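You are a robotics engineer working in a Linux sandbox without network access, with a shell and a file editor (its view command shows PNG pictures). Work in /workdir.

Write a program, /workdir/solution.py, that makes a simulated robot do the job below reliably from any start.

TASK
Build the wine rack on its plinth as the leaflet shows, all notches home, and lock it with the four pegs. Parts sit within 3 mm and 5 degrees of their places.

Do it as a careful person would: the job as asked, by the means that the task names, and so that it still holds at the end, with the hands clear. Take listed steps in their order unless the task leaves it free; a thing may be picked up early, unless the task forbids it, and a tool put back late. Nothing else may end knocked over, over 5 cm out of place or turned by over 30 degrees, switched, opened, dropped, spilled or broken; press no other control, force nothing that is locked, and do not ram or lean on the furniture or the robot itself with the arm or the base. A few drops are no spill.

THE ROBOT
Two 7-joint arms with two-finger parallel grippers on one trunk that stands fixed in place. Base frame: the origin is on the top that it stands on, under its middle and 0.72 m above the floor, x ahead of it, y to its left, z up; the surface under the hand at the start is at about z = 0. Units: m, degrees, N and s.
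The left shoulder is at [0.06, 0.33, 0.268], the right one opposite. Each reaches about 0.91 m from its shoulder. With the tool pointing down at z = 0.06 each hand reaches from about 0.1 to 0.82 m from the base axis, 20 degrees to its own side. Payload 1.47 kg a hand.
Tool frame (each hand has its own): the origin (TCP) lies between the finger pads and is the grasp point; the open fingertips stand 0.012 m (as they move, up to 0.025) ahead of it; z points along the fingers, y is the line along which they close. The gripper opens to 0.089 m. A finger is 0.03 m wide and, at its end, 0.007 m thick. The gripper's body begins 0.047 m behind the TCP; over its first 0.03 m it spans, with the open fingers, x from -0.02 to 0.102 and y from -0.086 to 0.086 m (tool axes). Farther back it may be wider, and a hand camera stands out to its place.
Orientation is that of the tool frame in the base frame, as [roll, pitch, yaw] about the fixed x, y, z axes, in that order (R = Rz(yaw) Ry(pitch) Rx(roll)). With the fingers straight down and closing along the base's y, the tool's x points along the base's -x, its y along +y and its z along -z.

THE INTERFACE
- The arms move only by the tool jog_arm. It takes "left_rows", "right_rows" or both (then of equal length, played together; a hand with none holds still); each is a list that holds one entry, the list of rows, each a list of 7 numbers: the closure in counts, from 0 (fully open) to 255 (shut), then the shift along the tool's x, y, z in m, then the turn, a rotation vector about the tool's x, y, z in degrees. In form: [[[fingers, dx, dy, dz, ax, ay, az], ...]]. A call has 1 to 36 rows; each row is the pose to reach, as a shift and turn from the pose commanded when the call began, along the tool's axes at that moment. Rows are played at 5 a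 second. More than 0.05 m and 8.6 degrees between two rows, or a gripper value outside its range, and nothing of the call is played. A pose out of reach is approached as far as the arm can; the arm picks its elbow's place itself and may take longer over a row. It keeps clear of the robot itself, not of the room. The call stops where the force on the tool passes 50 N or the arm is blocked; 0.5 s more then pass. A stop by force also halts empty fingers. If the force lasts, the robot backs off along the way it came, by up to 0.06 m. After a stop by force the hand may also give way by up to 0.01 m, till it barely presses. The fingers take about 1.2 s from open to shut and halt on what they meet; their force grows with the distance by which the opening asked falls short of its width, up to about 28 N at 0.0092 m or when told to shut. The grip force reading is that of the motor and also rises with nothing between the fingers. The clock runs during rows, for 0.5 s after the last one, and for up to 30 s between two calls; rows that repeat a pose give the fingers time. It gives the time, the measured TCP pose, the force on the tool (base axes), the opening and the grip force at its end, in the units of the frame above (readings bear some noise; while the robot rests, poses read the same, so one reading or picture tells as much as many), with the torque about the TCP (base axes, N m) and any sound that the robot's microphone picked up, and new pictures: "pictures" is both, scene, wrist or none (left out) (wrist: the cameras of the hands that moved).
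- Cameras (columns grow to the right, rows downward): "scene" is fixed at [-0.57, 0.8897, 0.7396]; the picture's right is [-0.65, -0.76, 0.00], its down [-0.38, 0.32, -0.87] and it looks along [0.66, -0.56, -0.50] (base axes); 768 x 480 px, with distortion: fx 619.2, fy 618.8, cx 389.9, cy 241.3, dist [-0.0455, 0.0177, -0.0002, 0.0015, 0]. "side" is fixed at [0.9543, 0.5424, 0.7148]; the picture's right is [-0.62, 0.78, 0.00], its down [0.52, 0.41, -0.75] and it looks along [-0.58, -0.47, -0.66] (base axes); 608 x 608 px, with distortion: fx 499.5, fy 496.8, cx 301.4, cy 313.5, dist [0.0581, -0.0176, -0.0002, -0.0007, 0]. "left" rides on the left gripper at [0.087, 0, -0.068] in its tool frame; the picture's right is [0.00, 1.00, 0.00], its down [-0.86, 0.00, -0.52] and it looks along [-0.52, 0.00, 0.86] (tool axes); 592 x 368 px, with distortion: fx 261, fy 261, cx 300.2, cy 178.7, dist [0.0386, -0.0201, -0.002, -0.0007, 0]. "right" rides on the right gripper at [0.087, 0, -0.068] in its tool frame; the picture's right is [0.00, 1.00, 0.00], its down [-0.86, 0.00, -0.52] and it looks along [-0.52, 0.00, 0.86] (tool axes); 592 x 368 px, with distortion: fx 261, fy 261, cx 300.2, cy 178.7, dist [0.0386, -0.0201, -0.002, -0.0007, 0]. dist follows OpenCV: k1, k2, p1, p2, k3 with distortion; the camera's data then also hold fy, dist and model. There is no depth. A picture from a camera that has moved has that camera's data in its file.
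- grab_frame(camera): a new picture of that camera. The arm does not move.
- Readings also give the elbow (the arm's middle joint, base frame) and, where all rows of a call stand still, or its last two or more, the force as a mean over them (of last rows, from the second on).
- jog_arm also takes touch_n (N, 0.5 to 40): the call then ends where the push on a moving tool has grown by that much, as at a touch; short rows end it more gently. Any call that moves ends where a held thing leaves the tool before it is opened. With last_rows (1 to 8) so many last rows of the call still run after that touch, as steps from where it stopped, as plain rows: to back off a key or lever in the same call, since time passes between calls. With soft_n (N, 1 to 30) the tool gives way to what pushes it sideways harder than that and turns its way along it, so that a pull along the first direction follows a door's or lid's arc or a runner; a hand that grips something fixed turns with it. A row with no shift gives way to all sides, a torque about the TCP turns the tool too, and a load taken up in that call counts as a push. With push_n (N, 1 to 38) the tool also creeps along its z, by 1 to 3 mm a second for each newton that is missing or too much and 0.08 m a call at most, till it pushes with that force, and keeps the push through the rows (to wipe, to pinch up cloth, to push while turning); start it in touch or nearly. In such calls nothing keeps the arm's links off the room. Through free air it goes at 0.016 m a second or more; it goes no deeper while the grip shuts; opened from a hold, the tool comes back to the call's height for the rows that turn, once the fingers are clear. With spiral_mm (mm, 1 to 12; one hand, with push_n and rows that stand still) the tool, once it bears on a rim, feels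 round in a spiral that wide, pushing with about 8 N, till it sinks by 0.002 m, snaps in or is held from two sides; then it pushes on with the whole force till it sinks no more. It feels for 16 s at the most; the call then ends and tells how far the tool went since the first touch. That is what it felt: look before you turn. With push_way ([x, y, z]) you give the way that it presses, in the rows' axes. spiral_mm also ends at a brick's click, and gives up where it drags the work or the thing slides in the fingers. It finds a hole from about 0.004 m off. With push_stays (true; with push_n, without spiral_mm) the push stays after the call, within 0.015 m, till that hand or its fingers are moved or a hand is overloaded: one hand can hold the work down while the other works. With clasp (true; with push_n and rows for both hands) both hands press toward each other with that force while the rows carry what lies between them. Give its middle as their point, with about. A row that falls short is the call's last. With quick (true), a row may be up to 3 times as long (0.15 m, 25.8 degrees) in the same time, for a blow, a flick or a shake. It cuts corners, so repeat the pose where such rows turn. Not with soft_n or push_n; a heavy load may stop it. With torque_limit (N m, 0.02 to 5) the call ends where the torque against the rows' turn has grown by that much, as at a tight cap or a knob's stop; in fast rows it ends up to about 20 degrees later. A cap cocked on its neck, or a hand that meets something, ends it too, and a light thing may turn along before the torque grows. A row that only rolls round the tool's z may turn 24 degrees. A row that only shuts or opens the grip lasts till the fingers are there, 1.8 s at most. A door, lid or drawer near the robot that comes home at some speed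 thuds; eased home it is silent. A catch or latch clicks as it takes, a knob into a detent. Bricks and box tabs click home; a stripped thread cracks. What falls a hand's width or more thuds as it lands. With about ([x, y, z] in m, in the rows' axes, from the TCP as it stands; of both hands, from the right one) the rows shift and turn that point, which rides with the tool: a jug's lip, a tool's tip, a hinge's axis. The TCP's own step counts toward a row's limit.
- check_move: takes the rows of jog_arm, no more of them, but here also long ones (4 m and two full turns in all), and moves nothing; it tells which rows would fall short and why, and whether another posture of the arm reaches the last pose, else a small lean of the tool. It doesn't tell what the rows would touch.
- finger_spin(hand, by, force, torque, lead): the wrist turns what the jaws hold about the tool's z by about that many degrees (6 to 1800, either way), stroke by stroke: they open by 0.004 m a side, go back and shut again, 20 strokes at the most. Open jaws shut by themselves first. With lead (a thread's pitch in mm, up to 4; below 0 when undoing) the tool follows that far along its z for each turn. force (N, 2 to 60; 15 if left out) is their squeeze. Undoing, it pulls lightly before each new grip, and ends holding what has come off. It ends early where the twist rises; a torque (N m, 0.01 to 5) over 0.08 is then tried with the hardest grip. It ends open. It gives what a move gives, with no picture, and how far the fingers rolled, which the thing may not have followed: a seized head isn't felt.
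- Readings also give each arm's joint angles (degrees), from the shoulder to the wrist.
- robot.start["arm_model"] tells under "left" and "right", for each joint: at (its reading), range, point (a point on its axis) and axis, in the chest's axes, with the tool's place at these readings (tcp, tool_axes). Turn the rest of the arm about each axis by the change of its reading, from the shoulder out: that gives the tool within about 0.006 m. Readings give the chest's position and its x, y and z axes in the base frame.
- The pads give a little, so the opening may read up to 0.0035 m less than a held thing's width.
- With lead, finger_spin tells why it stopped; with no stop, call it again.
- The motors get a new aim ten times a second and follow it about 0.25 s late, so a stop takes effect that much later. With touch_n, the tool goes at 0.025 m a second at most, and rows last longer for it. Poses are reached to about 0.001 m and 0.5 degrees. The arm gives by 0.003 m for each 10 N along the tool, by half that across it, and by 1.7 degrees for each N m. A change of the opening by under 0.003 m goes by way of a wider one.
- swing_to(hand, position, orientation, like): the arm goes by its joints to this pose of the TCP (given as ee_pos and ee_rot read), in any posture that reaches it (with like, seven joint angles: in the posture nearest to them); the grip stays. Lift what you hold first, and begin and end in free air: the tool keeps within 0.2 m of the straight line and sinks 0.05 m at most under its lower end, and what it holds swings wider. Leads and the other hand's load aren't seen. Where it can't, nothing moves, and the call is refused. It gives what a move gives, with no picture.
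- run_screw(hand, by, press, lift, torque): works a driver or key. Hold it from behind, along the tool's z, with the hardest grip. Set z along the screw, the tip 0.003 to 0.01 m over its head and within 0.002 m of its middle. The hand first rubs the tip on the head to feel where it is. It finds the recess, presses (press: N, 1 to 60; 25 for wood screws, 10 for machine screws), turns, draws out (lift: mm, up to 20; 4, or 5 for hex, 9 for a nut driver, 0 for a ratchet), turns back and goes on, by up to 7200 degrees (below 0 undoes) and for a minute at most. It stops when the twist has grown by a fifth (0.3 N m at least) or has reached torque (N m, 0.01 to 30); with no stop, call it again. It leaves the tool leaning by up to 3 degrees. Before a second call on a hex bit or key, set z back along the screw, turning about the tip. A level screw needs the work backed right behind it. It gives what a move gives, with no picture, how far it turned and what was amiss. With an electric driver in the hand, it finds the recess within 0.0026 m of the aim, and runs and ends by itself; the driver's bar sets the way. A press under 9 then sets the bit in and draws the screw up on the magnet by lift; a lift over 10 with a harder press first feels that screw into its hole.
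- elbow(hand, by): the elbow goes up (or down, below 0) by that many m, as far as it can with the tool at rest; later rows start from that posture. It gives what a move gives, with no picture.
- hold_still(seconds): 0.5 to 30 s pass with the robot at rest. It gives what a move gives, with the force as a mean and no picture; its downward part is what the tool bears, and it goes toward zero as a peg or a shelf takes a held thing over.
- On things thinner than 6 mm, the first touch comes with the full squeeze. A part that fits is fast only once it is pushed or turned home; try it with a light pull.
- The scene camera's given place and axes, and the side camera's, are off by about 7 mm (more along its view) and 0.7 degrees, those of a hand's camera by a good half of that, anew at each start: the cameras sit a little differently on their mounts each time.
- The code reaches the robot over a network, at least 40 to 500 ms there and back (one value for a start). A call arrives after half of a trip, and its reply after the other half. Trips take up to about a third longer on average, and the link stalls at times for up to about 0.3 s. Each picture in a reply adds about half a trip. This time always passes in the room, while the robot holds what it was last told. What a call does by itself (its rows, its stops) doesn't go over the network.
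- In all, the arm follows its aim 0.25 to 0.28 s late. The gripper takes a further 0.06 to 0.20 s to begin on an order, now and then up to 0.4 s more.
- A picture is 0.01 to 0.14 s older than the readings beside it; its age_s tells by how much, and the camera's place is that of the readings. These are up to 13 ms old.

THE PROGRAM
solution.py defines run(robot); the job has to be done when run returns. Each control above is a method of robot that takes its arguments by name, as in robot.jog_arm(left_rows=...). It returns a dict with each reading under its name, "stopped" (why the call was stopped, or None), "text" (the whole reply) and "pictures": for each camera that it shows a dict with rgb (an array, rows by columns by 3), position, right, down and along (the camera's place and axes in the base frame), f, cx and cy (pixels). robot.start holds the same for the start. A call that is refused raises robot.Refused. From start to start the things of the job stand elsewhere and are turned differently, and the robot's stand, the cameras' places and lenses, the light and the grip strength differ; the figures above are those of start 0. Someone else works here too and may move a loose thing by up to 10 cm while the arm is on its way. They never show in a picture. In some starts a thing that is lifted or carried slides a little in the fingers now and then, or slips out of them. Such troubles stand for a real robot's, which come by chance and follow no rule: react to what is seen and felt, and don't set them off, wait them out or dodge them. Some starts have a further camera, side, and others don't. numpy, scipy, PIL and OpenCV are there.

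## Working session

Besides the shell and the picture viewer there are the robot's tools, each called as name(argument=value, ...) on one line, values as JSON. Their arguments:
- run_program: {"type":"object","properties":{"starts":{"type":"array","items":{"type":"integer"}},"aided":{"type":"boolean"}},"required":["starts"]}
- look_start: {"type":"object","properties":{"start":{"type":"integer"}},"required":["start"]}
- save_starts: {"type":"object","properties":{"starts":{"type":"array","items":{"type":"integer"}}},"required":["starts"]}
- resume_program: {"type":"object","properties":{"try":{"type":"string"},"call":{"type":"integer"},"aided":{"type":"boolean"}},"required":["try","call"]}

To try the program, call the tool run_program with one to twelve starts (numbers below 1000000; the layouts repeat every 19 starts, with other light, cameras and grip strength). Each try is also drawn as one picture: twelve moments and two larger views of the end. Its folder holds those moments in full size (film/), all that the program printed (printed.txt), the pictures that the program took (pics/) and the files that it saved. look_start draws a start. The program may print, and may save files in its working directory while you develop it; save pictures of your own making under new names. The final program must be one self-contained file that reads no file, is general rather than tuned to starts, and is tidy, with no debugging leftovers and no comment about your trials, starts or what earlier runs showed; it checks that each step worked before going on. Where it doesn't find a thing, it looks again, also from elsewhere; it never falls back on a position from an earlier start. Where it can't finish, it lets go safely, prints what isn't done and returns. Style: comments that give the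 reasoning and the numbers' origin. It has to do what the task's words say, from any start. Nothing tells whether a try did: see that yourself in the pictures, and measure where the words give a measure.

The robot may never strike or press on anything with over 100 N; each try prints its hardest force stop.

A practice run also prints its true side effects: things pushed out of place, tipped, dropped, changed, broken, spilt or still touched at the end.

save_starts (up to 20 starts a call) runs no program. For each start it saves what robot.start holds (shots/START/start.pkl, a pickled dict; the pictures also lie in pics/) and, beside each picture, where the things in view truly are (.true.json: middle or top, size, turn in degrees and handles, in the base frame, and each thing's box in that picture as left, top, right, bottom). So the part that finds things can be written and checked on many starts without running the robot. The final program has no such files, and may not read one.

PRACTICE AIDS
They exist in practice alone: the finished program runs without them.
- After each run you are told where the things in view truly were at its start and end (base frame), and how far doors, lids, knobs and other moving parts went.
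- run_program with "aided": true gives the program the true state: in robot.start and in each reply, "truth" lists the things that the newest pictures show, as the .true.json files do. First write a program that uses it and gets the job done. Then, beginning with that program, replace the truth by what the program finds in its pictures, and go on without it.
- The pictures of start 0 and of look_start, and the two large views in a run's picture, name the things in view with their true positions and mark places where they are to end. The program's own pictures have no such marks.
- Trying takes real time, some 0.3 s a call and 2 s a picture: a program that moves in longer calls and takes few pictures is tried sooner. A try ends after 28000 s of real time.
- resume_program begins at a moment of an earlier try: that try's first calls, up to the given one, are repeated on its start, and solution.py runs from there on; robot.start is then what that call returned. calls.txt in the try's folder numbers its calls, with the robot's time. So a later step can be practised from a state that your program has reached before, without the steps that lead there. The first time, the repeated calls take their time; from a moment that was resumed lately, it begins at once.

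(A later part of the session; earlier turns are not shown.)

```bash
cd /workdir && cat src/10_math.py src/20_kin.py src/30_shapes.py
```

```text
import collections
import contextlib
import functools
import itertools
import math

import cv2
import numpy as np
from scipy.linalg import block_diag
from scipy.spatial.transform import Rotation

X, Y, Z = np.eye(3)
HANDS = ("left", "right")


# ---------------------------------------------------------------- poses
# A pose is a 4 x 4 matrix; lengths are in metres, angles in degrees unless a name says otherwise.

def pose(position=(0, 0, 0), rotation=np.eye(3)):
    t = np.eye(4)
    t[:3, :3], t[:3, 3] = rotation, position
    return t


def shift(x=0.0, y=0.0, z=0.0):
    return pose((x, y, z))


def turn(axis, degrees):
    return pose(rotation=cv2.Rodrigues(np.asarray(axis, float) * math.radians(degrees))[0])


def twist(v):
    """The pose for a small motion: v holds a shift and a rotation vector in radians."""
    return pose(v[:3], cv2.Rodrigues(np.array(v[3:], float))[0])


def untwist(t):
    return np.r_[t[:3, 3], Rotation.from_matrix(t[:3, :3]).as_rotvec()]


def inverse(t):
    return pose(-t[:3, :3].T @ t[:3, 3], t[:3, :3].T)


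def apply(t, points):
    return np.asarray(points, float) @ t[:3, :3].T + t[:3, 3]


def apply_all(poses, points):
    poses = np.asarray(poses)
    return points @ poses[:, :3, :3].transpose(0, 2, 1) + poses[:, None, :3, 3]


def unit(v):
    return v / np.maximum(np.linalg.norm(v, axis=-1, keepdims=True), 1e-12)


def sind(degrees):
    return math.sin(math.radians(degrees))


def cosd(degrees):
    return math.cos(math.radians(degrees))


def flat(x, y, z, yaw):
    return shift(x, y, z) @ turn(Z, yaw)


def yaw_of(t):
    return math.degrees(math.atan2(t[1, 0], t[0, 0]))


def wrap(degrees, period=360.0):
    return (degrees + period / 2) % period - period / 2


def apart(a, b):
    """Distance and angle between two poses."""
    v = untwist(inverse(a) @ b)
    return np.linalg.norm(v[:3]), math.degrees(np.linalg.norm(v[3:]))


def blend(a, b, share):
    return a @ twist(untwist(inverse(a) @ b) * share)


def other(hand):
    return HANDS[1 - HANDS.index(hand)]


DOWN = pose(rotation=np.diag([1.0, -1.0, -1.0]))  # fingers straight down, hand camera toward +x


# ---------------------------------------------------------------- kinematics

def spin(axis, radians):
    """Rotation matrices about one axis for an array of angles."""
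    k = np.cross(np.eye(3), axis)
    a = np.asarray(radians)[..., None, None]
    return np.eye(3) + np.sin(a) * k + (1 - np.cos(a)) * (k @ k)


class Arm:
    """One arm's geometry, taken from arm_model and turned back to all joints at zero (stretched upward).

    The robot's own solver lets the elbow drift on long turns, so postures are chosen here, always with
    the elbow in the upright plane through the shoulder (third joint at zero)."""

    def __init__(self, model, chest):
        self.limits = np.array(model["range"], float)
        t, axes, points = chest, [], []
        for at, point, axis in zip(model["at"], model["point"], model["axis"]):
            axes.append(np.round(t[:3, :3] @ axis))  # at zero each axis lies along one of the base's
            points.append(apply(t, point))
            t = t @ shift(*point) @ turn(unit(np.array(axis)), -at) @ inverse(shift(*point))
        self.axes, self.points = np.array(axes), np.array(points)
        self.tool = pose(apply(t, model["tcp"]), np.round(t[:3, :3] @ np.array(model["tool_axes"]).T))
        self.shoulder = self.points[1]
        self.upper, self.fore = self.points[3] - self.points[1], self.points[5] - self.points[3]
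        self.offset, _, self.length = self.tool[:3, 3] - self.points[5]

    def links(self, q):
        """For postures (n, 7): how each link has moved from its place at zero, (n, 7, 4, 4)."""
        q = np.radians(np.atleast_2d(q))
        out, t = np.zeros((len(q), 7, 4, 4)), np.eye(4)
        for j in range(7):
            step = np.tile(np.eye(4), (len(q), 1, 1))
            step[:, :3, :3] = spin(self.axes[j], q[:, j])
            step[:, :3, 3] = self.points[j] - step[:, :3, :3] @ self.points[j]
            out[:, j] = t = t @ step
        return out

    def forward(self, q):
        return self.links(q)[:, 6] @ self.tool

    def _reach(self, wrist):
        """First, second and fourth joint (radians) for wrist centres, and the cosine of the elbow's bend."""
        d = wrist - self.shoulder
        a, b = np.linalg.norm(self.upper), np.linalg.norm(self.fore)
        lean_a, lean_b = math.atan2(self.upper[0], self.upper[2]), math.atan2(self.fore[0], self.fore[2])
        cosine = ((d ** 2).sum(-1) - a * a - b * b) / (2 * a * b)
        bend = np.arccos(np.clip(cosine, -1, 1))
        lift = np.arctan2(np.hypot(d[..., 0], d[..., 1]), d[..., 2])
        lift = lift - np.arctan2(b * np.sin(bend), a + b * np.cos(bend))
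        return np.arctan2(d[..., 1], d[..., 0]), lift - lean_a, bend + lean_a - lean_b, cosine

    def postures(self, tool):
        """All postures for a tool pose that keep clear of joint ends and singular places.

        The wrist centre lies on a circle round the tool's axis; it is right where the forearm lies in
        the plane of that axis and the centre, which a scan round the circle finds."""
        r, z = tool[:3, :3], tool[:3, 2]

        def trial(angle):
            out = np.cos(angle)[:, None] * r[:, 0] + np.sin(angle)[:, None] * r[:, 1]
            q1, q2, q4, cosine = self._reach(tool[:3, 3] - self.length * z - self.offset * out)
            forearm = np.c_[np.sin(q2 + q4) * np.cos(q1), np.sin(q2 + q4) * np.sin(q1), np.cos(q2 + q4)]
            across = np.cos(angle)[:, None] * r[:, 1] - np.sin(angle)[:, None] * r[:, 0]
            return (forearm * across).sum(1), q1, q2, q4, cosine, forearm, out, across

        angle = np.linspace(-np.pi, np.pi, 121) + 1e-4
        miss = trial(angle)[0]
        i = np.flatnonzero(miss[:-1] * miss[1:] < 0)
        angle = angle[i] + (angle[1] - angle[0]) * miss[i] / (miss[i] - miss[i + 1])
        miss, q1, q2, q4, cosine, forearm, out, across = trial(angle)
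        level = np.c_[-np.sin(q1), np.cos(q1), 0 * q1]
        q5 = np.arctan2((np.cross(level, across) * forearm).sum(1), (level * across).sum(1))
        q6 = np.arctan2(-(forearm * out).sum(1), forearm @ z)
        q7 = math.atan2(self.tool[1, 0], self.tool[0, 0]) + angle
        q = np.degrees(np.c_[q1, q2, 0 * q1, q4, q5, q6, -q7]) * self.axes.sum(1)
        q[:, 6] = wrap(q[:, 6])
        good = (cosine < 0.965) & (cosine > -1) & (abs(miss) < 0.01)  # the elbow is bent by 15 degrees or more
        # Where the wrist passes through straight, swing_to may end with the elbow anywhere; so it bends one way only.
        good &= (q[:, 5] > 15) & (q[:, 5] < 150) & (abs(q[:, 4]) < 130)
        good &= ((q > self.limits[:, 0] + 6) & (q < self.limits[:, 1] - 6)).all(1)
        return q[good]

    def posture(self, tool, near=None):
        """The posture nearest to another, else the one with the least rolled forearm; None out of reach."""
        found = self.postures(tool)
        if not len(found):
            return None
        return found[np.argmin(abs(found[:, 4]) if near is None else abs(found - near).sum(1))]


# ---------------------------------------------------------------- the things
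# All sizes were measured in rectified close-ups from the hand cameras. A wooden part has x along it, y across
# its thickness and z up, with the origin in the middle of its lower side.

THICK = 0.014
NOTCH_WIDTH, NOTCH_DEPTH = 0.0146, 0.0105
RAIL_SPAN, SIDE_SPAN = 0.148, 0.065  # from the middle to the notches, on a rail and on the short parts
PLINTH_TOP, GROOVE_FLOOR = 0.021, 0.013
HOLDER_FLOOR = 0.006
PEG_SHAFT, PEG_HEAD, PEG_RADIUS = 0.040, 0.014, 0.009
LEAFLET_UP = np.array([0, 0.5, 0.866])


def line_marks(a, b, face, other_face, step):
    """Marks along a straight edge: rows of point, direction and the normals of the two faces that meet there."""
    a, b = np.array(a, float), np.array(b, float)
    count = max(2, round(np.linalg.norm(b - a) / step))
    return [np.r_[a + (b - a) * (i + 0.7) / (count + 0.4), unit(b - a), face, other_face] for i in range(count)]


def prism_marks(outline, y0, y1, step):
    """Marks on the edges of an outline in x and z (counter-clockwise) that is drawn out from y0 to y1."""
    corners = np.array([(x, 0.0, z) for x, z in outline])
    normals = np.cross(Y, unit(np.roll(corners, -1, 0) - corners))
    marks = []
    for a, b, normal, before in zip(corners, np.roll(corners, -1, 0), normals, np.roll(normals, 1, 0)):
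        marks += line_marks(a + y0 * Y, b + y0 * Y, normal, -Y, step)
        marks += line_marks(a + y1 * Y, b + y1 * Y, normal, Y, step)
        if normal @ before < 0.9:  # a real corner, not a facet of a curve
            marks += line_marks(a + y0 * Y, a + y1 * Y, normal, before, min(step, (y1 - y0) / 3))
    return marks


def box_marks(box, step):
    x0, x1, y0, y1, z0, z1 = box
    return prism_marks([(x0, z0), (x1, z0), (x1, z1), (x0, z1)], y0, y1, step)


def hole_marks(x, y, z, radius=0.004):
    outward = [np.array([math.cos(a), math.sin(a), 0]) for a in np.arange(8) * np.pi / 4]
    return [np.r_[np.array([x, y, z]) + radius * d, np.cross(Z, d), Z, -d] for d in outward]


class Shape:
    """A kind of thing: its colour, marks on its edges for the cameras, and boxes that fill it."""

    def __init__(self, name, colour, marks, boxes):
        self.name, self.colour, self.marks = name, colour, np.array(marks)
        self.boxes = np.array(boxes, float).reshape(-1, 3, 2)
        self.low, self.high = self.boxes[..., 0].min(0), self.boxes[..., 1].max(0)
        self.middle, self.bounds = (self.low + self.high) / 2, np.c_[self.low, self.high]

    def marks_from(self, eye):
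        return self.marks[(((eye - self.marks[:, :3])[:, None] * self.marks[:, 6:].reshape(-1, 2, 3)).sum(2) > 0).any(1)]

    def distance(self, points):
        """Distance of points in the shape's own frame from it, below zero inside."""
        over = np.maximum(self.boxes[..., 0] - points[..., None, :], points[..., None, :] - self.boxes[..., 1])
        return (np.linalg.norm(np.maximum(over, 0), axis=-1) + np.minimum(over.max(-1), 0)).min(-1)

    def balls(self):
        """Balls (x, y, z, radius) that stand for the part while it is carried."""
        xs = np.linspace(self.low[0] + 0.006, self.high[0] - 0.006, round(self.high[0] / 0.009))
        zs = np.linspace(0.006, self.high[2] - 0.006, round(self.high[2] / 0.02) + 1)
        points = np.array([(x, 0, z) for x in xs for z in zs])
        points = points[self.distance(points) < 0]
        return np.c_[points, np.full(len(points), THICK / 2)]


class Peg(Shape):
    """Round about z, with the origin under the head and the tip toward -z."""

    OUTLINE = np.array([(0, -0.0395), (0.0024, -0.0395), (0.0036, -0.030), (0.0036, 0), (PEG_RADIUS, 0),
                        (PEG_RADIUS, 0.0115), (0.0065, PEG_HEAD), (0, PEG_HEAD)])  # radius and height

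    def __init__(self):
        head = [(-x, x, -y, y, 0, z) for x, y, z in ((0.0084, 0.0032, 0.0115), (0.0032, 0.0084, 0.0115),
                                                     (0.0063, 0.0063, 0.0115), (0.0046, 0.0046, PEG_HEAD))]
        super().__init__("peg", "yellow", [], [(-0.0025, 0.0025, -0.0025, 0.0025, -PEG_SHAFT, 0)] + head)

    def marks_from(self, eye):
        """A round thing's outline moves with the eye: two lines along shaft and head, and stretches of the rims."""
        toward = unit(eye * (1, 1, 0))
        side, marks = np.cross(Z, toward), []
        if np.linalg.norm(eye[:2]) > 0.3 * abs(eye[2]):  # seen end on, the lines shrink to nothing
            for ((r0, z0), (r1, z1)), s in itertools.product(self.OUTLINE[[[1, 2], [2, 3], [4, 5]]], (side, -side)):
                marks += line_marks(r0 * s + z0 * Z, r1 * s + z1 * Z, toward, unit(s - 0.5 * toward), 0.003)
        normals = unit(np.diff(self.OUTLINE, axis=0)[:, ::-1] * (1, -1))
        for i in (1, 4, 5, 6):
            for angle in np.linspace(0, 2 * np.pi, 8 if i == 1 else 18, endpoint=False):
                section = np.array([toward * math.cos(angle) + side * math.sin(angle), Z])
                point, faces = self.OUTLINE[i] @ section, normals[i - 1:i + 1] @ section
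                if np.prod(faces @ (eye - point)) < 0:  # one face shows and the other does not
                    marks.append(np.r_[point, np.cross(Z, section[0]), faces.ravel()])
        return np.reshape(marks, (-1, 12))

    def balls(self):
        return np.array([(0, 0, 0.007, 0.009)] + [(0, 0, z, 0.0037) for z in np.linspace(-0.036, -0.004, 6)])


def wooden_part(name, colour, half, height, span, below, above, bevel=False, scallops=(), holes=False):
    """A board of the kit, from its half length and height and what is cut into it."""
    a, b = span - NOTCH_WIDTH / 2, span + NOTCH_WIDTH / 2
    lower = [(a, 0), (a, NOTCH_DEPTH), (b, NOTCH_DEPTH), (b, 0)] if below else []
    upper = [(b, height), (b, height - NOTCH_DEPTH), (a, height - NOTCH_DEPTH), (a, height)] if above else []
    end = [(half, 0), (half, height - 0.010), (half - 0.0118, height)] if bevel else [(half, 0), (half, height)]
    right = lower + end + upper
    radius, rim = 0.0408, 0.0353  # a scallop is 70.6 mm wide and 20.3 mm deep
    arcs = [(c + x, height - 0.0203 + radius - math.sqrt(radius ** 2 - x * x))
            for c in scallops for x in np.linspace(rim, -rim, 7)]
    marks = prism_marks(right + arcs + [(-x, z) for x, z in right[::-1]], -THICK / 2, THICK / 2, 0.008)
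    web = (NOTCH_DEPTH * below, height - NOTCH_DEPTH * above)
    pieces = [(-a, a, 0, height - 0.020 * bool(scallops))]
    for s in (-1, 1):
        pieces += [(*sorted((s * a, s * b)), *web), (*sorted((s * b, s * half)), 0, height - 0.005 * bevel)]
        if scallops:
            pieces += [(*sorted((s * x0, s * x1)), 0, z) for x0, x1, z in
                       ((0.0353, 0.0538, height), (0.025, 0.064, 0.032), (0.1244, a, height), (0.114, a, 0.032))]
        if holes:
            marks += hole_marks(s * span, 0, web[1])
    return Shape(name, colour, marks, [(x0, x1, -THICK / 2, THICK / 2, z0, z1) for x0, x1, z0, z1 in pieces])


def plinth_shape():
    """x runs along the rails. The grooves are 15 x 181 mm."""
    marks = box_marks((-0.178, 0.178, -0.104, 0.104, 0, PLINTH_TOP), 0.012)
    boxes = [(-0.178, 0.178, -0.104, 0.104, 0, GROOVE_FLOOR), (-0.1404, 0.1404, -0.104, 0.104, 0, PLINTH_TOP)]
    for s in (-1, 1):
        boxes += [(*sorted((s * 0.1556, s * 0.178)), -0.104, 0.104, 0, PLINTH_TOP),
                  (-0.178, 0.178, *sorted((s * 0.0906, s * 0.104)), 0, PLINTH_TOP)]
        for t in (-1, 1):
            x, y = s * RAIL_SPAN, t * 0.0906
            marks += line_marks((x - 0.0076, y, PLINTH_TOP), (x + 0.0076, y, PLINTH_TOP), Z, -t * Y, 0.005)
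    return Shape("plinth", "yellow", marks, boxes)


def leaflet_shape():
    """A 423 x 305 mm board that leans back (toward +y) at 60 degrees from its lower edge, on a foot."""
    up = LEAFLET_UP
    face, half, top = np.cross(X, up), 0.2115 * X, 0.305 * up
    marks = line_marks(-half, half, face, -up, 0.02) + line_marks(top - half, top + half, face, up, 0.02)
    marks += line_marks(half, top + half, face, X, 0.02) + line_marks(-half, top - half, face, -X, 0.02)
    boxes = [(-0.212, 0.212, z * 0.577, 0.192 - 0.13 * z, z, z + 0.0102) for z in np.arange(26) * 0.0102]
    return Shape("leaflet", "white", marks, boxes)


def bench_shape():
    """The table (1.30 x 0.78 m) with the wall and its moulding at its +x end and the 0.15 m partition on its +y side.

    Behind the partition there is another table, whose things are lower than it."""
    marks = line_marks((-0.65, -0.391, 0), (0.65, -0.391, 0), Z, -Y, 0.04)
    marks += line_marks((-0.65, 0.391, 0), (0.65, 0.391, 0), Z, Y, 0.04)
    marks += line_marks((-0.65, -0.391, 0), (-0.65, 0.391, 0), Z, -X, 0.04)
    marks += line_marks((0.65, -0.391, 0), (0.65, 0.391, 0), Z, X, 0.04)
    return Shape("bench", "table", marks, [(-0.65, 0.65, -0.391, 0.391, -0.2, 0), (-0.65, 0.66, 0.391, 0.41, 0, 0.15),
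                                           (0.68, 1.0, -2, 2, -0.2, 2), (0.655, 1.0, -2, 2, 0.2, 0.5),
                                           (-0.65, 0.66, 0.41, 1.0, -0.2, 0.0)])


def holder_shape(name, slots, pitch, lug_at, lug_top):
    """A plate with two rows of lugs (16 mm wide, at y = +-lug_at) between which parts stand."""
    half, side = (slots - 1) * pitch / 2 + 0.016, lug_at + 0.008
    boxes = [(-half, half, -side, side, 0, HOLDER_FLOOR)]
    walls = [-half] + [(i - (slots - 1) / 2) * pitch + s * 0.0082 for i in range(slots) for s in (-1, 1)] + [half]
    boxes += [(x0, x1, y - 0.008, y + 0.008, HOLDER_FLOOR, lug_top)
              for x0, x1 in zip(walls[::2], walls[1::2]) for y in (-lug_at, lug_at)]
    marks = box_marks(boxes[0], 0.015) + [m for b in boxes[1:] for m in box_marks(b, 0.02) if m[2] > lug_top - 1e-6]
    return Shape(name, "grey", marks, boxes)


RUNNER = wooden_part("runner", "red", 0.090, 0.030, SIDE_SPAN, False, True)
PANEL = wooden_part("side panel", "red", 0.090, 0.106, SIDE_SPAN, True, True)
BAR = wooden_part("top bar", "brown", 0.090, 0.034, SIDE_SPAN, True, False, bevel=True, holes=True)
RAIL = wooden_part("rail", "yellow", 0.172, 0.044, RAIL_SPAN, True, True, scallops=(0.0891, 0, -0.0891), holes=True)
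PEG, PLINTH, LEAFLET, BENCH = Peg(), plinth_shape(), leaflet_shape(), bench_shape()
BLOCK = Shape("peg block", "grey", box_marks((-0.1, 0.1, -0.014, 0.014, 0, 0.032), 0.012),
              [(-0.1, 0.1, -0.014, 0.014, 0, 0.032)])
HOLDERS = (holder_shape("rail holder", 6, 0.042, 0.092, 0.017), holder_shape("bar holder", 4, 0.042, 0.042, 0.014),
           holder_shape("panel holder", 4, 0.052, 0.042, 0.028))
LAYERS = (RUNNER, RAIL, PANEL, RAIL, PANEL, RAIL, BAR)  # steps 2 to 8 of the leaflet, two parts each


class Body:
    """One thing in the room. Once it is built in, it has the plinth as its base and moves with that."""

    def __init__(self, shape, where, base=None):
        self.shape, self.base, self.pose = shape, base, where

    @property
    def pose(self):
        return self.on_base if self.base is None else self.base.pose @ self.on_base

    @pose.setter
    def pose(self, where):
        self.on_base = where if self.base is None else inverse(self.base.pose) @ where

    @property
    def middle(self):
        return apply(self.pose, self.shape.middle)

    def distance(self, points):
        return self.shape.distance(apply(inverse(self.pose), points))

    def __str__(self):
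        return "%s at (%.3f, %.3f, %.3f)" % (self.shape.name, *self.middle)
```

```bash
cd /workdir && cat src/40_motion.py
```

```text
# ---------------------------------------------------------------- the robot's own shape, as balls (x, y, z, radius)

OPEN = 0.0888
# The camera mast between the arms: foot, bracket and the pole that leans backward.
MAST = np.array([(0, 0, z, r) for z, r in ((0.008, 0.052), (0.034, 0.051), (0.06, 0.04))]
                + [(x, y, 0.09, 0.016) for x in np.arange(-0.009, 0.06, 0.016) for y in (-0.017, 0, 0.017)]
                + [(x, 0, 0.095, 0.04) for x in (-0.1, -0.07, -0.04)]
                + [(-0.26 * (z - 0.12), 0, z, 0.03) for z in np.arange(0.12, 0.8, 0.035)])


def tip_ahead(gap):
    """How far the fingertips stand ahead of the TCP: each swings on a 55 mm link, upright at an 18 mm gap."""
    return math.sqrt(0.055 ** 2 - (gap / 2 - 0.009) ** 2) - 0.0299


def counts_for(gap):
    return float(np.clip(255 * (1 - gap / 0.089), 0, 255))


def finger_boxes(gap):
    """Pads (7 mm thick), their backs (13 mm) and the knuckles, in the tool's frame."""
    tip, g = tip_ahead(gap), gap / 2
    sizes = ((0.016, g, g + 0.007, tip - 0.040, tip), (0.010, g, g + 0.013, tip - 0.040, tip - 0.011),
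             (0.015, g + 0.002, g + 0.018, tip - 0.070, tip - 0.037), (0.009, g + 0.01, g + 0.036, tip - 0.07, tip - 0.046))
    return np.array([[(-x, x), sorted((s * y0, s * y1)), (z0, z1)] for x, y0, y1, z0, z1 in sizes for s in (-1, 1)])


@functools.lru_cache(64)
def hand_balls(gap):
    tip, g = tip_ahead(gap), gap / 2
    balls = [(0.092, 0, -0.083, 0.024), (0.06, 0, -0.105, 0.014), (-0.045, 0, -0.09, 0.023), (-0.045, 0, -0.11, 0.023)]
    for s in (-1, 1):
        balls += [(x, s * (g + 0.0035), tip - back, 0.0035) for x in (-0.012, -0.004, 0.004, 0.012)
                  for back in (0.0035, 0.011, 0.02, 0.03)]
        balls += [(x, s * (g + 0.007), tip - back, 0.0065) for x in (-0.004, 0.004) for back in (0.016, 0.026, 0.036)]
        balls += [(x, s * (g + 0.010), tip - back, 0.010) for x in (-0.006, 0.006) for back in (0.047, 0.06)]
        balls += [(0, s * (g + 0.026), tip - 0.058, 0.011), (0, s * (0.042 + 0.6 * g), -0.045, 0.018)]
        balls += [(x, s * y, -0.062, 0.018) for x in (-0.013, 0.013) for y in (0.013, 0.039)]
        balls += [(0, s * 0.021, z, 0.037) for z in (-0.095, -0.135)]
    return np.array(balls)


def arm_balls(arm):
    """Balls on the links at zero, and the link of each. The joint housings bulge to one side by up to 0.13 m."""
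    shoulder, elbow, wrist = arm.points[[1, 3, 5]]
    rows = [(0, shoulder, 0, (0.01, -0.07), 0, 0.058), (1, shoulder, 0, (0, -0.072), 0.065, 0.053),
            (1, shoulder, 0, (0, -0.06), 0.125, 0.053), (1, shoulder, 0, (0,), 0.185, 0.050),
            (2, shoulder, 0.015, (0,), 0.24, 0.050), (2, elbow, 0, (0.01, -0.04, -0.08), 0, 0.052),
            (3, elbow, -0.045, (0, -0.07), 0.045, 0.052), (3, elbow, -0.0775, (0, -0.04), 0.095, 0.052),
            (4, wrist, 0, (0,), -0.18, 0.046), (4, wrist, 0, (0.01,), -0.125, 0.046), (4, wrist, 0, (0.035,), -0.065, 0.047),
            (4, wrist, 0, (0, 0.05), 0, 0.047), (5, wrist, -0.04, (0,), 0, 0.046), (5, wrist, -0.076, (0,), -0.01, 0.05),
            (5, wrist, -0.076, (0,), 0.04, 0.045), (5, wrist, -0.076, (0,), 0.085, 0.05)]
    balls = np.array([(link, *(origin + (x, y, z)), r) for link, origin, x, ys, z, r in rows for y in ys])
    return balls[:, 1:], balls[:, 0].astype(int)


def column_balls(arm):
    """A shoulder and the column under it, with its flange and the plugs behind it."""
    x, y, _ = arm.shoulder
    return np.array([(x, y, z, 0.052) for z in np.arange(0.02, 0.24, 0.035)] + [(x - 0.07, y, 0.02, 0.03), (*arm.shoulder, 0.07)]
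                    + [(x + 0.052 * math.cos(a), y + 0.052 * math.sin(a), 0, 0.013) for a in np.arange(0, 6.2, 0.35)])


def between_balls(centres, radii, balls):
    """Least gap of each set of balls (n, m, 3) from fixed balls."""
    square = (centres ** 2).sum(-1)[..., None] + (balls[:, :3] ** 2).sum(-1) - 2 * centres @ balls[:, :3].T
    return (np.sqrt(np.maximum(square, 0)) - radii[:, None] - balls[:, 3]).min((1, 2))


class Trouble(Exception):
    """A step did not work; the text says what was seen or felt."""


class Mover:
    """Moves the arms through a room of known bodies without touching them."""

    ROOM = 0.022  # kept free on the way: the balls' fit, the bodies' places and the arm's lag are each good to 7 mm

    def __init__(self, robot):
        self.robot, self.last = robot, robot.start
        chest = pose(robot.start["chest position"], np.round(robot.start["chest axes"]).T)
        self.arms = {h: Arm(robot.start["arm_model"][h], chest) for h in HANDS}
        self.arm_balls = {h: arm_balls(self.arms[h]) for h in HANDS}
        # The robot itself stops a hand up to 27 mm short of the other arm's column, but not of its own.
        self.fixed = {h: np.vstack([MAST, column_balls(self.arms[h]), column_balls(self.arms[other(h)]) + (0, 0, 0, 0.027)])
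                      for h in HANDS}
        self.counts = {h: counts_for(self.gap(h)) for h in HANDS}
        self.held = {h: None for h in HANDS}  # (body, its pose in the tool's frame)
        self.bodies, self.lost = [], []  # a lost thing keeps the pose where it was last known
        self.shunned = []  # (hand, posture) that were planned for and did not work out
        self.random = np.random.default_rng(0)

    # ---- readings

    def tool(self, hand):
        rotation = Rotation.from_euler("xyz", self.last[hand + "_ee_rot"], degrees=True).as_matrix()
        return pose(self.last[hand + "_ee_pos"], rotation)

    def joints(self, hand):
        return np.array(self.last[hand + "_joint angles"], float)

    def gap(self, hand):
        return float(self.last[hand + "_finger_gap"])

    def force(self, hand):
        return np.array(self.last[hand + "_wrist_force"], float)

    def torque(self, hand):
        return np.array(self.last[hand + "_ft_torque"], float)

    def record(self, reply):
        """Keeps a call's readings, and breaks off the step if they show that a load is gone."""
        self.last = reply
        for hand, load in self.held.items():
            if load and (self.gap(hand) < 0.004 or "%s hand): the held thing left" % hand in (reply["stopped"] or "")):
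                load[0].pose, self.held[hand] = self.tool(hand) @ load[1], None
                self.lose(load[0])
                raise Trouble("the %s slipped out of the %s hand" % (load[0], hand))

    def lose(self, body):
        self.bodies.remove(body)
        self.lost.append(body)

    # ---- clearance

    def balls(self, hand, postures, gap=None, load=None):
        """Centres (n, m, 3) and radii of an arm's balls, with the hand and its load; and how many are the arm's."""
        links = self.arms[hand].links(postures)
        on_arm, link = self.arm_balls[hand]
        on_tool = hand_balls(self.gap(hand) if gap is None else gap)
        if load is not None:
            carried = load[0].shape.balls
            on_tool = np.vstack([on_tool, np.c_[apply(load[1], carried[:, :3]), carried[:, 3]]])
        tools = links[:, 6] @ self.arms[hand].tool
        centres = [np.einsum("nmij,mj->nmi", links[:, link, :3, :3], on_arm[:, :3]) + links[..., :3, 3][:, link],
                   apply_all(tools, on_tool[:, :3])]
        return np.concatenate(centres, 1), np.r_[on_arm[:, 3], on_tool[:, 3]], len(on_arm)

    def balls_now(self, hand):
        centres, radii, _ = self.balls(hand, self.joints(hand), load=self.held[hand])
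        return np.c_[centres[0], radii]

    def gaps(self, centres, radii, skip=()):
        """The least gap of each set of balls (n, m, 3) from the bodies that are in neither hand; 40 mm at most."""
        least = np.full(len(centres), 0.04)
        low, high = centres.min((0, 1)), centres.max((0, 1))
        middle, span = (low + high) / 2, np.linalg.norm(high - low) / 2 + radii.max() + 0.04
        for body in self.bodies:
            if body in skip or any(h and body is h[0] for h in self.held.values()):
                continue
            where, shape = body.pose, body.shape
            local = (middle - where[:3, 3]) @ where[:3, :3]
            if np.maximum(shape.low - local, local - shape.high).max() < span:
                local = (centres - where[:3, 3]) @ where[:3, :3]
                which, ball = np.nonzero(np.maximum(shape.low - local, local - shape.high).max(-1) < radii + 0.04)
                np.minimum.at(least, which, shape.distance(local[which, ball]) - radii[ball])
        return least

    def clearance(self, hand, postures, gap=None, load=None, skip=(), idle=False, grow=1.0):
        """For each posture the least gap to the bodies, the robot's fixed parts and, with `idle`, the other arm."""
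        centres, radii, on_arm = self.balls(hand, postures, gap, load)
        link = self.arm_balls[hand][1]
        least = self.gaps(centres, radii * grow, (*skip, load and load[0]))
        outer = np.r_[link >= 2, np.ones(len(radii) - on_arm, bool)]
        least = np.minimum(least, between_balls(centres[:, outer], radii[outer] * grow, self.fixed[hand]))
        for own in np.flatnonzero(link <= 1):  # the hand and its load against the arm's own shoulder and upper arm
            gaps = np.linalg.norm(centres[:, on_arm:] - centres[:, own, None], axis=-1) - radii[on_arm:] - radii[own]
            least = np.minimum(least, gaps.min(1))
        if idle:  # 8 mm more, since the robot refuses a way that its own check finds too near
            least = np.minimum(least, between_balls(centres, radii, self.balls_now(other(hand))) - 0.008)
        return least

    # ---- ways by the joints

    @staticmethod
    def steps(a, b):
        """Postures from a to b, about 20 mm apart at the hand."""
        count = int(abs(b - a) @ (0.6, 0.6, 0.5, 0.5, 0.3, 0.3, 0.2) / 1.5) + 2
        return np.linspace(a, b, count)

    def route(self, hand, start, goal, load=None, idle=False):
        """Postures by which to get from one to another with straight joint moves, or None.

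        The direct way is tried first, then ways over raised, drawn-in postures, then over random ones."""
        gaps = functools.partial(self.clearance, hand, load=load, idle=idle)
        ends = gaps(np.array([start, goal]))
        if ends[1] < 0:
            return None
        nodes = [start, goal]
        floors = [min(self.ROOM, end - 0.002) for end in ends]  # a tight end may be left, but not made tighter
        known = {}

        def free(i, j):
            if (i, j) not in known:
                way = self.steps(nodes[i], nodes[j])
                along = np.minimum(np.arange(len(way)) / 5, 1)
                need = np.minimum(floors[i] + (self.ROOM - floors[i]) * along, floors[j] + (self.ROOM - floors[j]) * along[::-1])
                known[i, j] = known[j, i] = all((gaps(way[k::4]) >= need[k::4]).all() for k in (2, 0, 1, 3) if k < len(way))
            return known[i, j]

        for attempt in range(4):
            if attempt:
                extra = []
                for share, (lean, bend) in itertools.product((0, 0.5, 1), ((-5, 85), (-25, 115), (-45, 135), (10, 60))):
                    q = start + (goal - start) * share
                    extra.append([q[0], lean, 0, bend, q[4] * (attempt == 1), 180 - lean - bend, q[6]])
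                if attempt > 1:
                    extra = np.array(extra * 2) + self.random.normal(size=(24, 7)) * (25, 12, 0, 12, 10, 20, 50)
                extra = np.clip(extra, self.arms[hand].limits[:, 0] + 8, self.arms[hand].limits[:, 1] - 8)
                extra[:, 5] = np.clip(extra[:, 5], 30, 135)
                extra = extra[gaps(extra) >= self.ROOM]
                nodes += list(extra)
                floors += [self.ROOM] * len(extra)
            for _ in range(40):
                path = self._shortest(np.array(nodes), known)
                if path is None:
                    break
                if all(free(i, j) for i, j in zip(path, path[1:])):
                    return [nodes[i] for i in path]
        return None

    @staticmethod
    def _shortest(nodes, known):
        """The shortest chain from node 0 to node 1 over links that are not known to be blocked."""
        cost = np.linalg.norm((nodes[:, None] - nodes) * (1, 1, 1, 1, 0.5, 0.5, 0.3), axis=-1) + 15
        for (i, j), free in known.items():
            if not free:
                cost[i, j] = np.inf
        total, before = np.r_[0, np.full(len(nodes) - 1, np.inf)], np.zeros(len(nodes), int)
        for _ in range(5):
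            reach = total[:, None] + cost
            better = reach.min(0) < total
            total[better], before[better] = reach.min(0)[better], reach.argmin(0)[better]
        if not np.isfinite(total[1]):
            return None
        path = [1]
        while path[-1]:
            path.append(before[path[-1]])
        return path[::-1]

    def retire(self, hand, balls):
        """Takes an arm to a drawn-in or raised posture that is well clear of some balls, on its own side if it can."""
        self.withdraw(hand)
        now, load = self.joints(hand), self.held[hand]
        bends = [(-40, 125), (-20, 110), (-55, 120), (-25, 75)] + [(-30, 45)] * (load is None)
        rests = np.array([(q1, lean, 0, bend, 0, min(180 - lean - bend, 130), np.clip(now[6], -100, 100))
                          for q1 in range(-110, 71, 20) for lean, bend in bends], float)
        rests = rests[self.clearance(hand, rests, load=load, idle=True) > 0.025]
        centres, radii, _ = self.balls(hand, rests, load=load)
        shoulder = (self.arm_balls[hand][1] < 2).sum()  # this can only turn, so it is judged apart from the rest
        room = np.minimum(between_balls(centres[:, :shoulder], radii[:shoulder], balls), 0.05)
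        room += np.minimum(between_balls(centres[:, shoulder:], radii[shoulder:], balls), 0.16)
        for rest in rests[np.argsort(abs(rests - now).sum(1) / 4000 + np.maximum(rests[:, 0], 0) / 2000 - room)][:4]:
            way = self.route(hand, now, rest, load, idle=True)
            if way is not None:
                return self.follow(hand, way)
        return None

    def clear_way(self, hand, goal, then, sight):
        """A route to a posture, with the other arm taken off it, off the postures `then` and off the balls `sight`."""
        load, idle = self.held[hand], other(hand)
        way = self.route(hand, self.joints(hand), goal, load)
        if way is None:
            return None
        postures = np.vstack([goal, *then] + [self.steps(a, b)[::2] for a, b in zip(way, way[1:])])
        centres, radii, _ = self.balls(hand, postures, load=load)
        big = radii > 0.006
        swept = np.c_[centres[:, big].reshape(-1, 3), np.tile(radii[big], len(centres))]
        swept = swept[np.unique(np.round(swept / 0.025), axis=0, return_index=True)[1]]  # one ball to a 25 mm cell
        swept = np.vstack([swept, *sight])
        if between_balls(*self.balls(idle, self.joints(idle), load=self.held[idle])[:2], swept)[0] < 0.06:
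            self.retire(idle, swept)
        room = between_balls(centres, radii, self.balls_now(idle))
        if room[:len(then) + 1].min() < 0.012:
            return None
        return way if room.min() > 0.03 else self.route(hand, self.joints(hand), goal, load, idle=True)

    def go(self, hand, goal, then=(), sight=(), yields=True):
        """Takes an arm to a posture. If the other arm `yields`, it makes way for that and the postures in `then`."""
        self.withdraw(hand)
        if yields:
            way = self.clear_way(hand, goal, then, sight)
            if way is None:  # this arm may be what hems the other in, or be in a corner itself
                self.retire(hand, self.balls_now(other(hand)))
                way = self.clear_way(hand, goal, then, sight)
        else:
            way = self.route(hand, self.joints(hand), goal, self.held[hand], idle=True)
        if way is None:
            self.shunned.append((hand, goal))
            raise Trouble("no free way for the %s arm" % hand)
        self.follow(hand, way)

    def withdraw(self, hand):
        """A hand that is close to things first leaves them in a straight line: along the fingers, or a load upward."""
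        load, tool = self.held[hand], self.tool(hand)
        best, way = self.clearance(hand, self.joints(hand), load=load)[0] + 0.002, None
        directions = [Z, unit(Z - tool[:3, 2])] if load else [-tool[:3, 2], unit(Z - tool[:3, 2]), Z]
        for distance, direction in itertools.product((0.04, 0.08), directions):
            if best > 0.014:
                break
            postures = self.line_postures(hand, [shift(*(direction * distance * s)) @ tool for s in (0.3, 0.6, 1)], self.joints(hand))
            gaps = [-1] if postures is None else self.clearance(hand, postures, load=load)
            if gaps[-1] > best and min(gaps) > min(best, 0.003) - 0.003:
                best, way = gaps[-1], direction * distance
        if way is not None:
            self.slide(hand, way, pace=0.015)

    def follow(self, hand, way):
        for a, b in zip(way, way[1:]):
            self._swing(hand, a, b)

    def _swing(self, hand, a, b):
        """One straight joint move, in hops. From afar the robot's solver may miss the posture that is asked for and
        take another, the more so the straighter the wrist is. A hop of a few degrees that it refuses is jogged."""
        if abs(a - b).max() < 0.3:
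            return
        way = np.linspace(a, b, 9)
        tools = self.arms[hand].forward(way)
        arc, turned = tools[:, :3, 3], sum(apart(s, t)[1] for s, t in zip(tools, tools[1:]))
        bulge = np.linalg.norm(arc - np.linspace(arc[0], arc[-1], 9), axis=1).max()
        short = max(turned, abs(a - b).max()) < np.clip(1.6 * min(a[5], b[5]), 30, 95)
        if short and bulge < 0.12 and arc[:, 2].min() > arc[[0, -1], 2].min() - 0.03:  # well inside swing_to's bounds
            angles = Rotation.from_matrix(tools[-1, :3, :3]).as_euler("xyz", degrees=True)
            try:
                self.record(self.robot.swing_to(hand=hand, position=arc[-1].tolist(), orientation=angles.tolist(), like=b.tolist()))
            except self.robot.Refused:
                self.note("  refused", a, b)
                short = abs(a - b).max() < 12
                if short:
                    self.line(hand, tools[-1])
            if short:
                if self.last["stopped"] or abs(self.joints(hand) - b).max() > 35:
                    self.shunned.append((hand, b))
                    raise Trouble("the %s arm did not get to its posture: %s" % (hand, self.last["stopped"]))
                return
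        self._swing(hand, a, way[4])
        self._swing(hand, way[4], b)

    # ---- straight moves of the tool

    def line_postures(self, hand, tools, near=None):
        """Postures that follow tool poses without a jump, or None."""
        out = []
        for tool in tools:
            q = self.arms[hand].posture(tool, out[-1] if out else near)
            if q is None or (out and abs(q - out[-1]).max() > 45):
                return None
            out.append(q)
        return np.array(out)

    def jog(self, hand, changes, **options):
        """Plays changes of the tool's pose (twists from where the call begins). Returns why it ended early, or None."""
        rows = [[self.counts[hand], *v[:3].tolist(), *np.degrees(v[3:]).tolist()] for v in changes]
        self.record(self.robot.jog_arm(**{hand + "_rows": [rows]}, **options))
        return self.last["stopped"] or ("out of reach" if "out of reach" in self.last["text"] else None)

    def step(self, hand, change=np.eye(4), gap=None, pace=0.03, rest=0, **options):
        """Moves the tool straight by a change of pose in its own axes, `pace` metres to a row."""
        if gap is not None:
            self.counts[hand] = counts_for(gap)
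        v = untwist(change)
        count = min(36 - rest, max(1, math.ceil(max(np.linalg.norm(v[:3]) / pace, np.linalg.norm(v[3:]) / math.radians(6)))))
        return self.jog(hand, [v * min(i, count) / count for i in range(1, count + rest + 1)], **options)

    def line(self, hand, target, **options):
        """The same, to a pose. Counting from the measured pose takes out the arm's own lasting error."""
        return self.step(hand, inverse(self.tool(hand)) @ target, **options)

    def slide(self, hand, way, **options):
        """The same, by a shift in the base's axes."""
        return self.line(hand, shift(*way) @ self.tool(hand), **options)

    def creep(self, hand, target, away, distances, **options):
        """Nears a pose in stages, from the direction `away`.

        Each move ends about 0.5 mm off at random, on top of a lasting error. So each stage corrects by ever less
        of what the one before has shown, which comes to the mean of them all."""
        planned = None
        for number, distance in enumerate(distances, 1):
            start = self.tool(hand) if planned is None else blend(planned, self.tool(hand), 1 / number)
            planned = shift(*(away * distance)) @ target
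            stopped = self.step(hand, inverse(start) @ planned, **options)
            if stopped:
                return stopped
        return None
```

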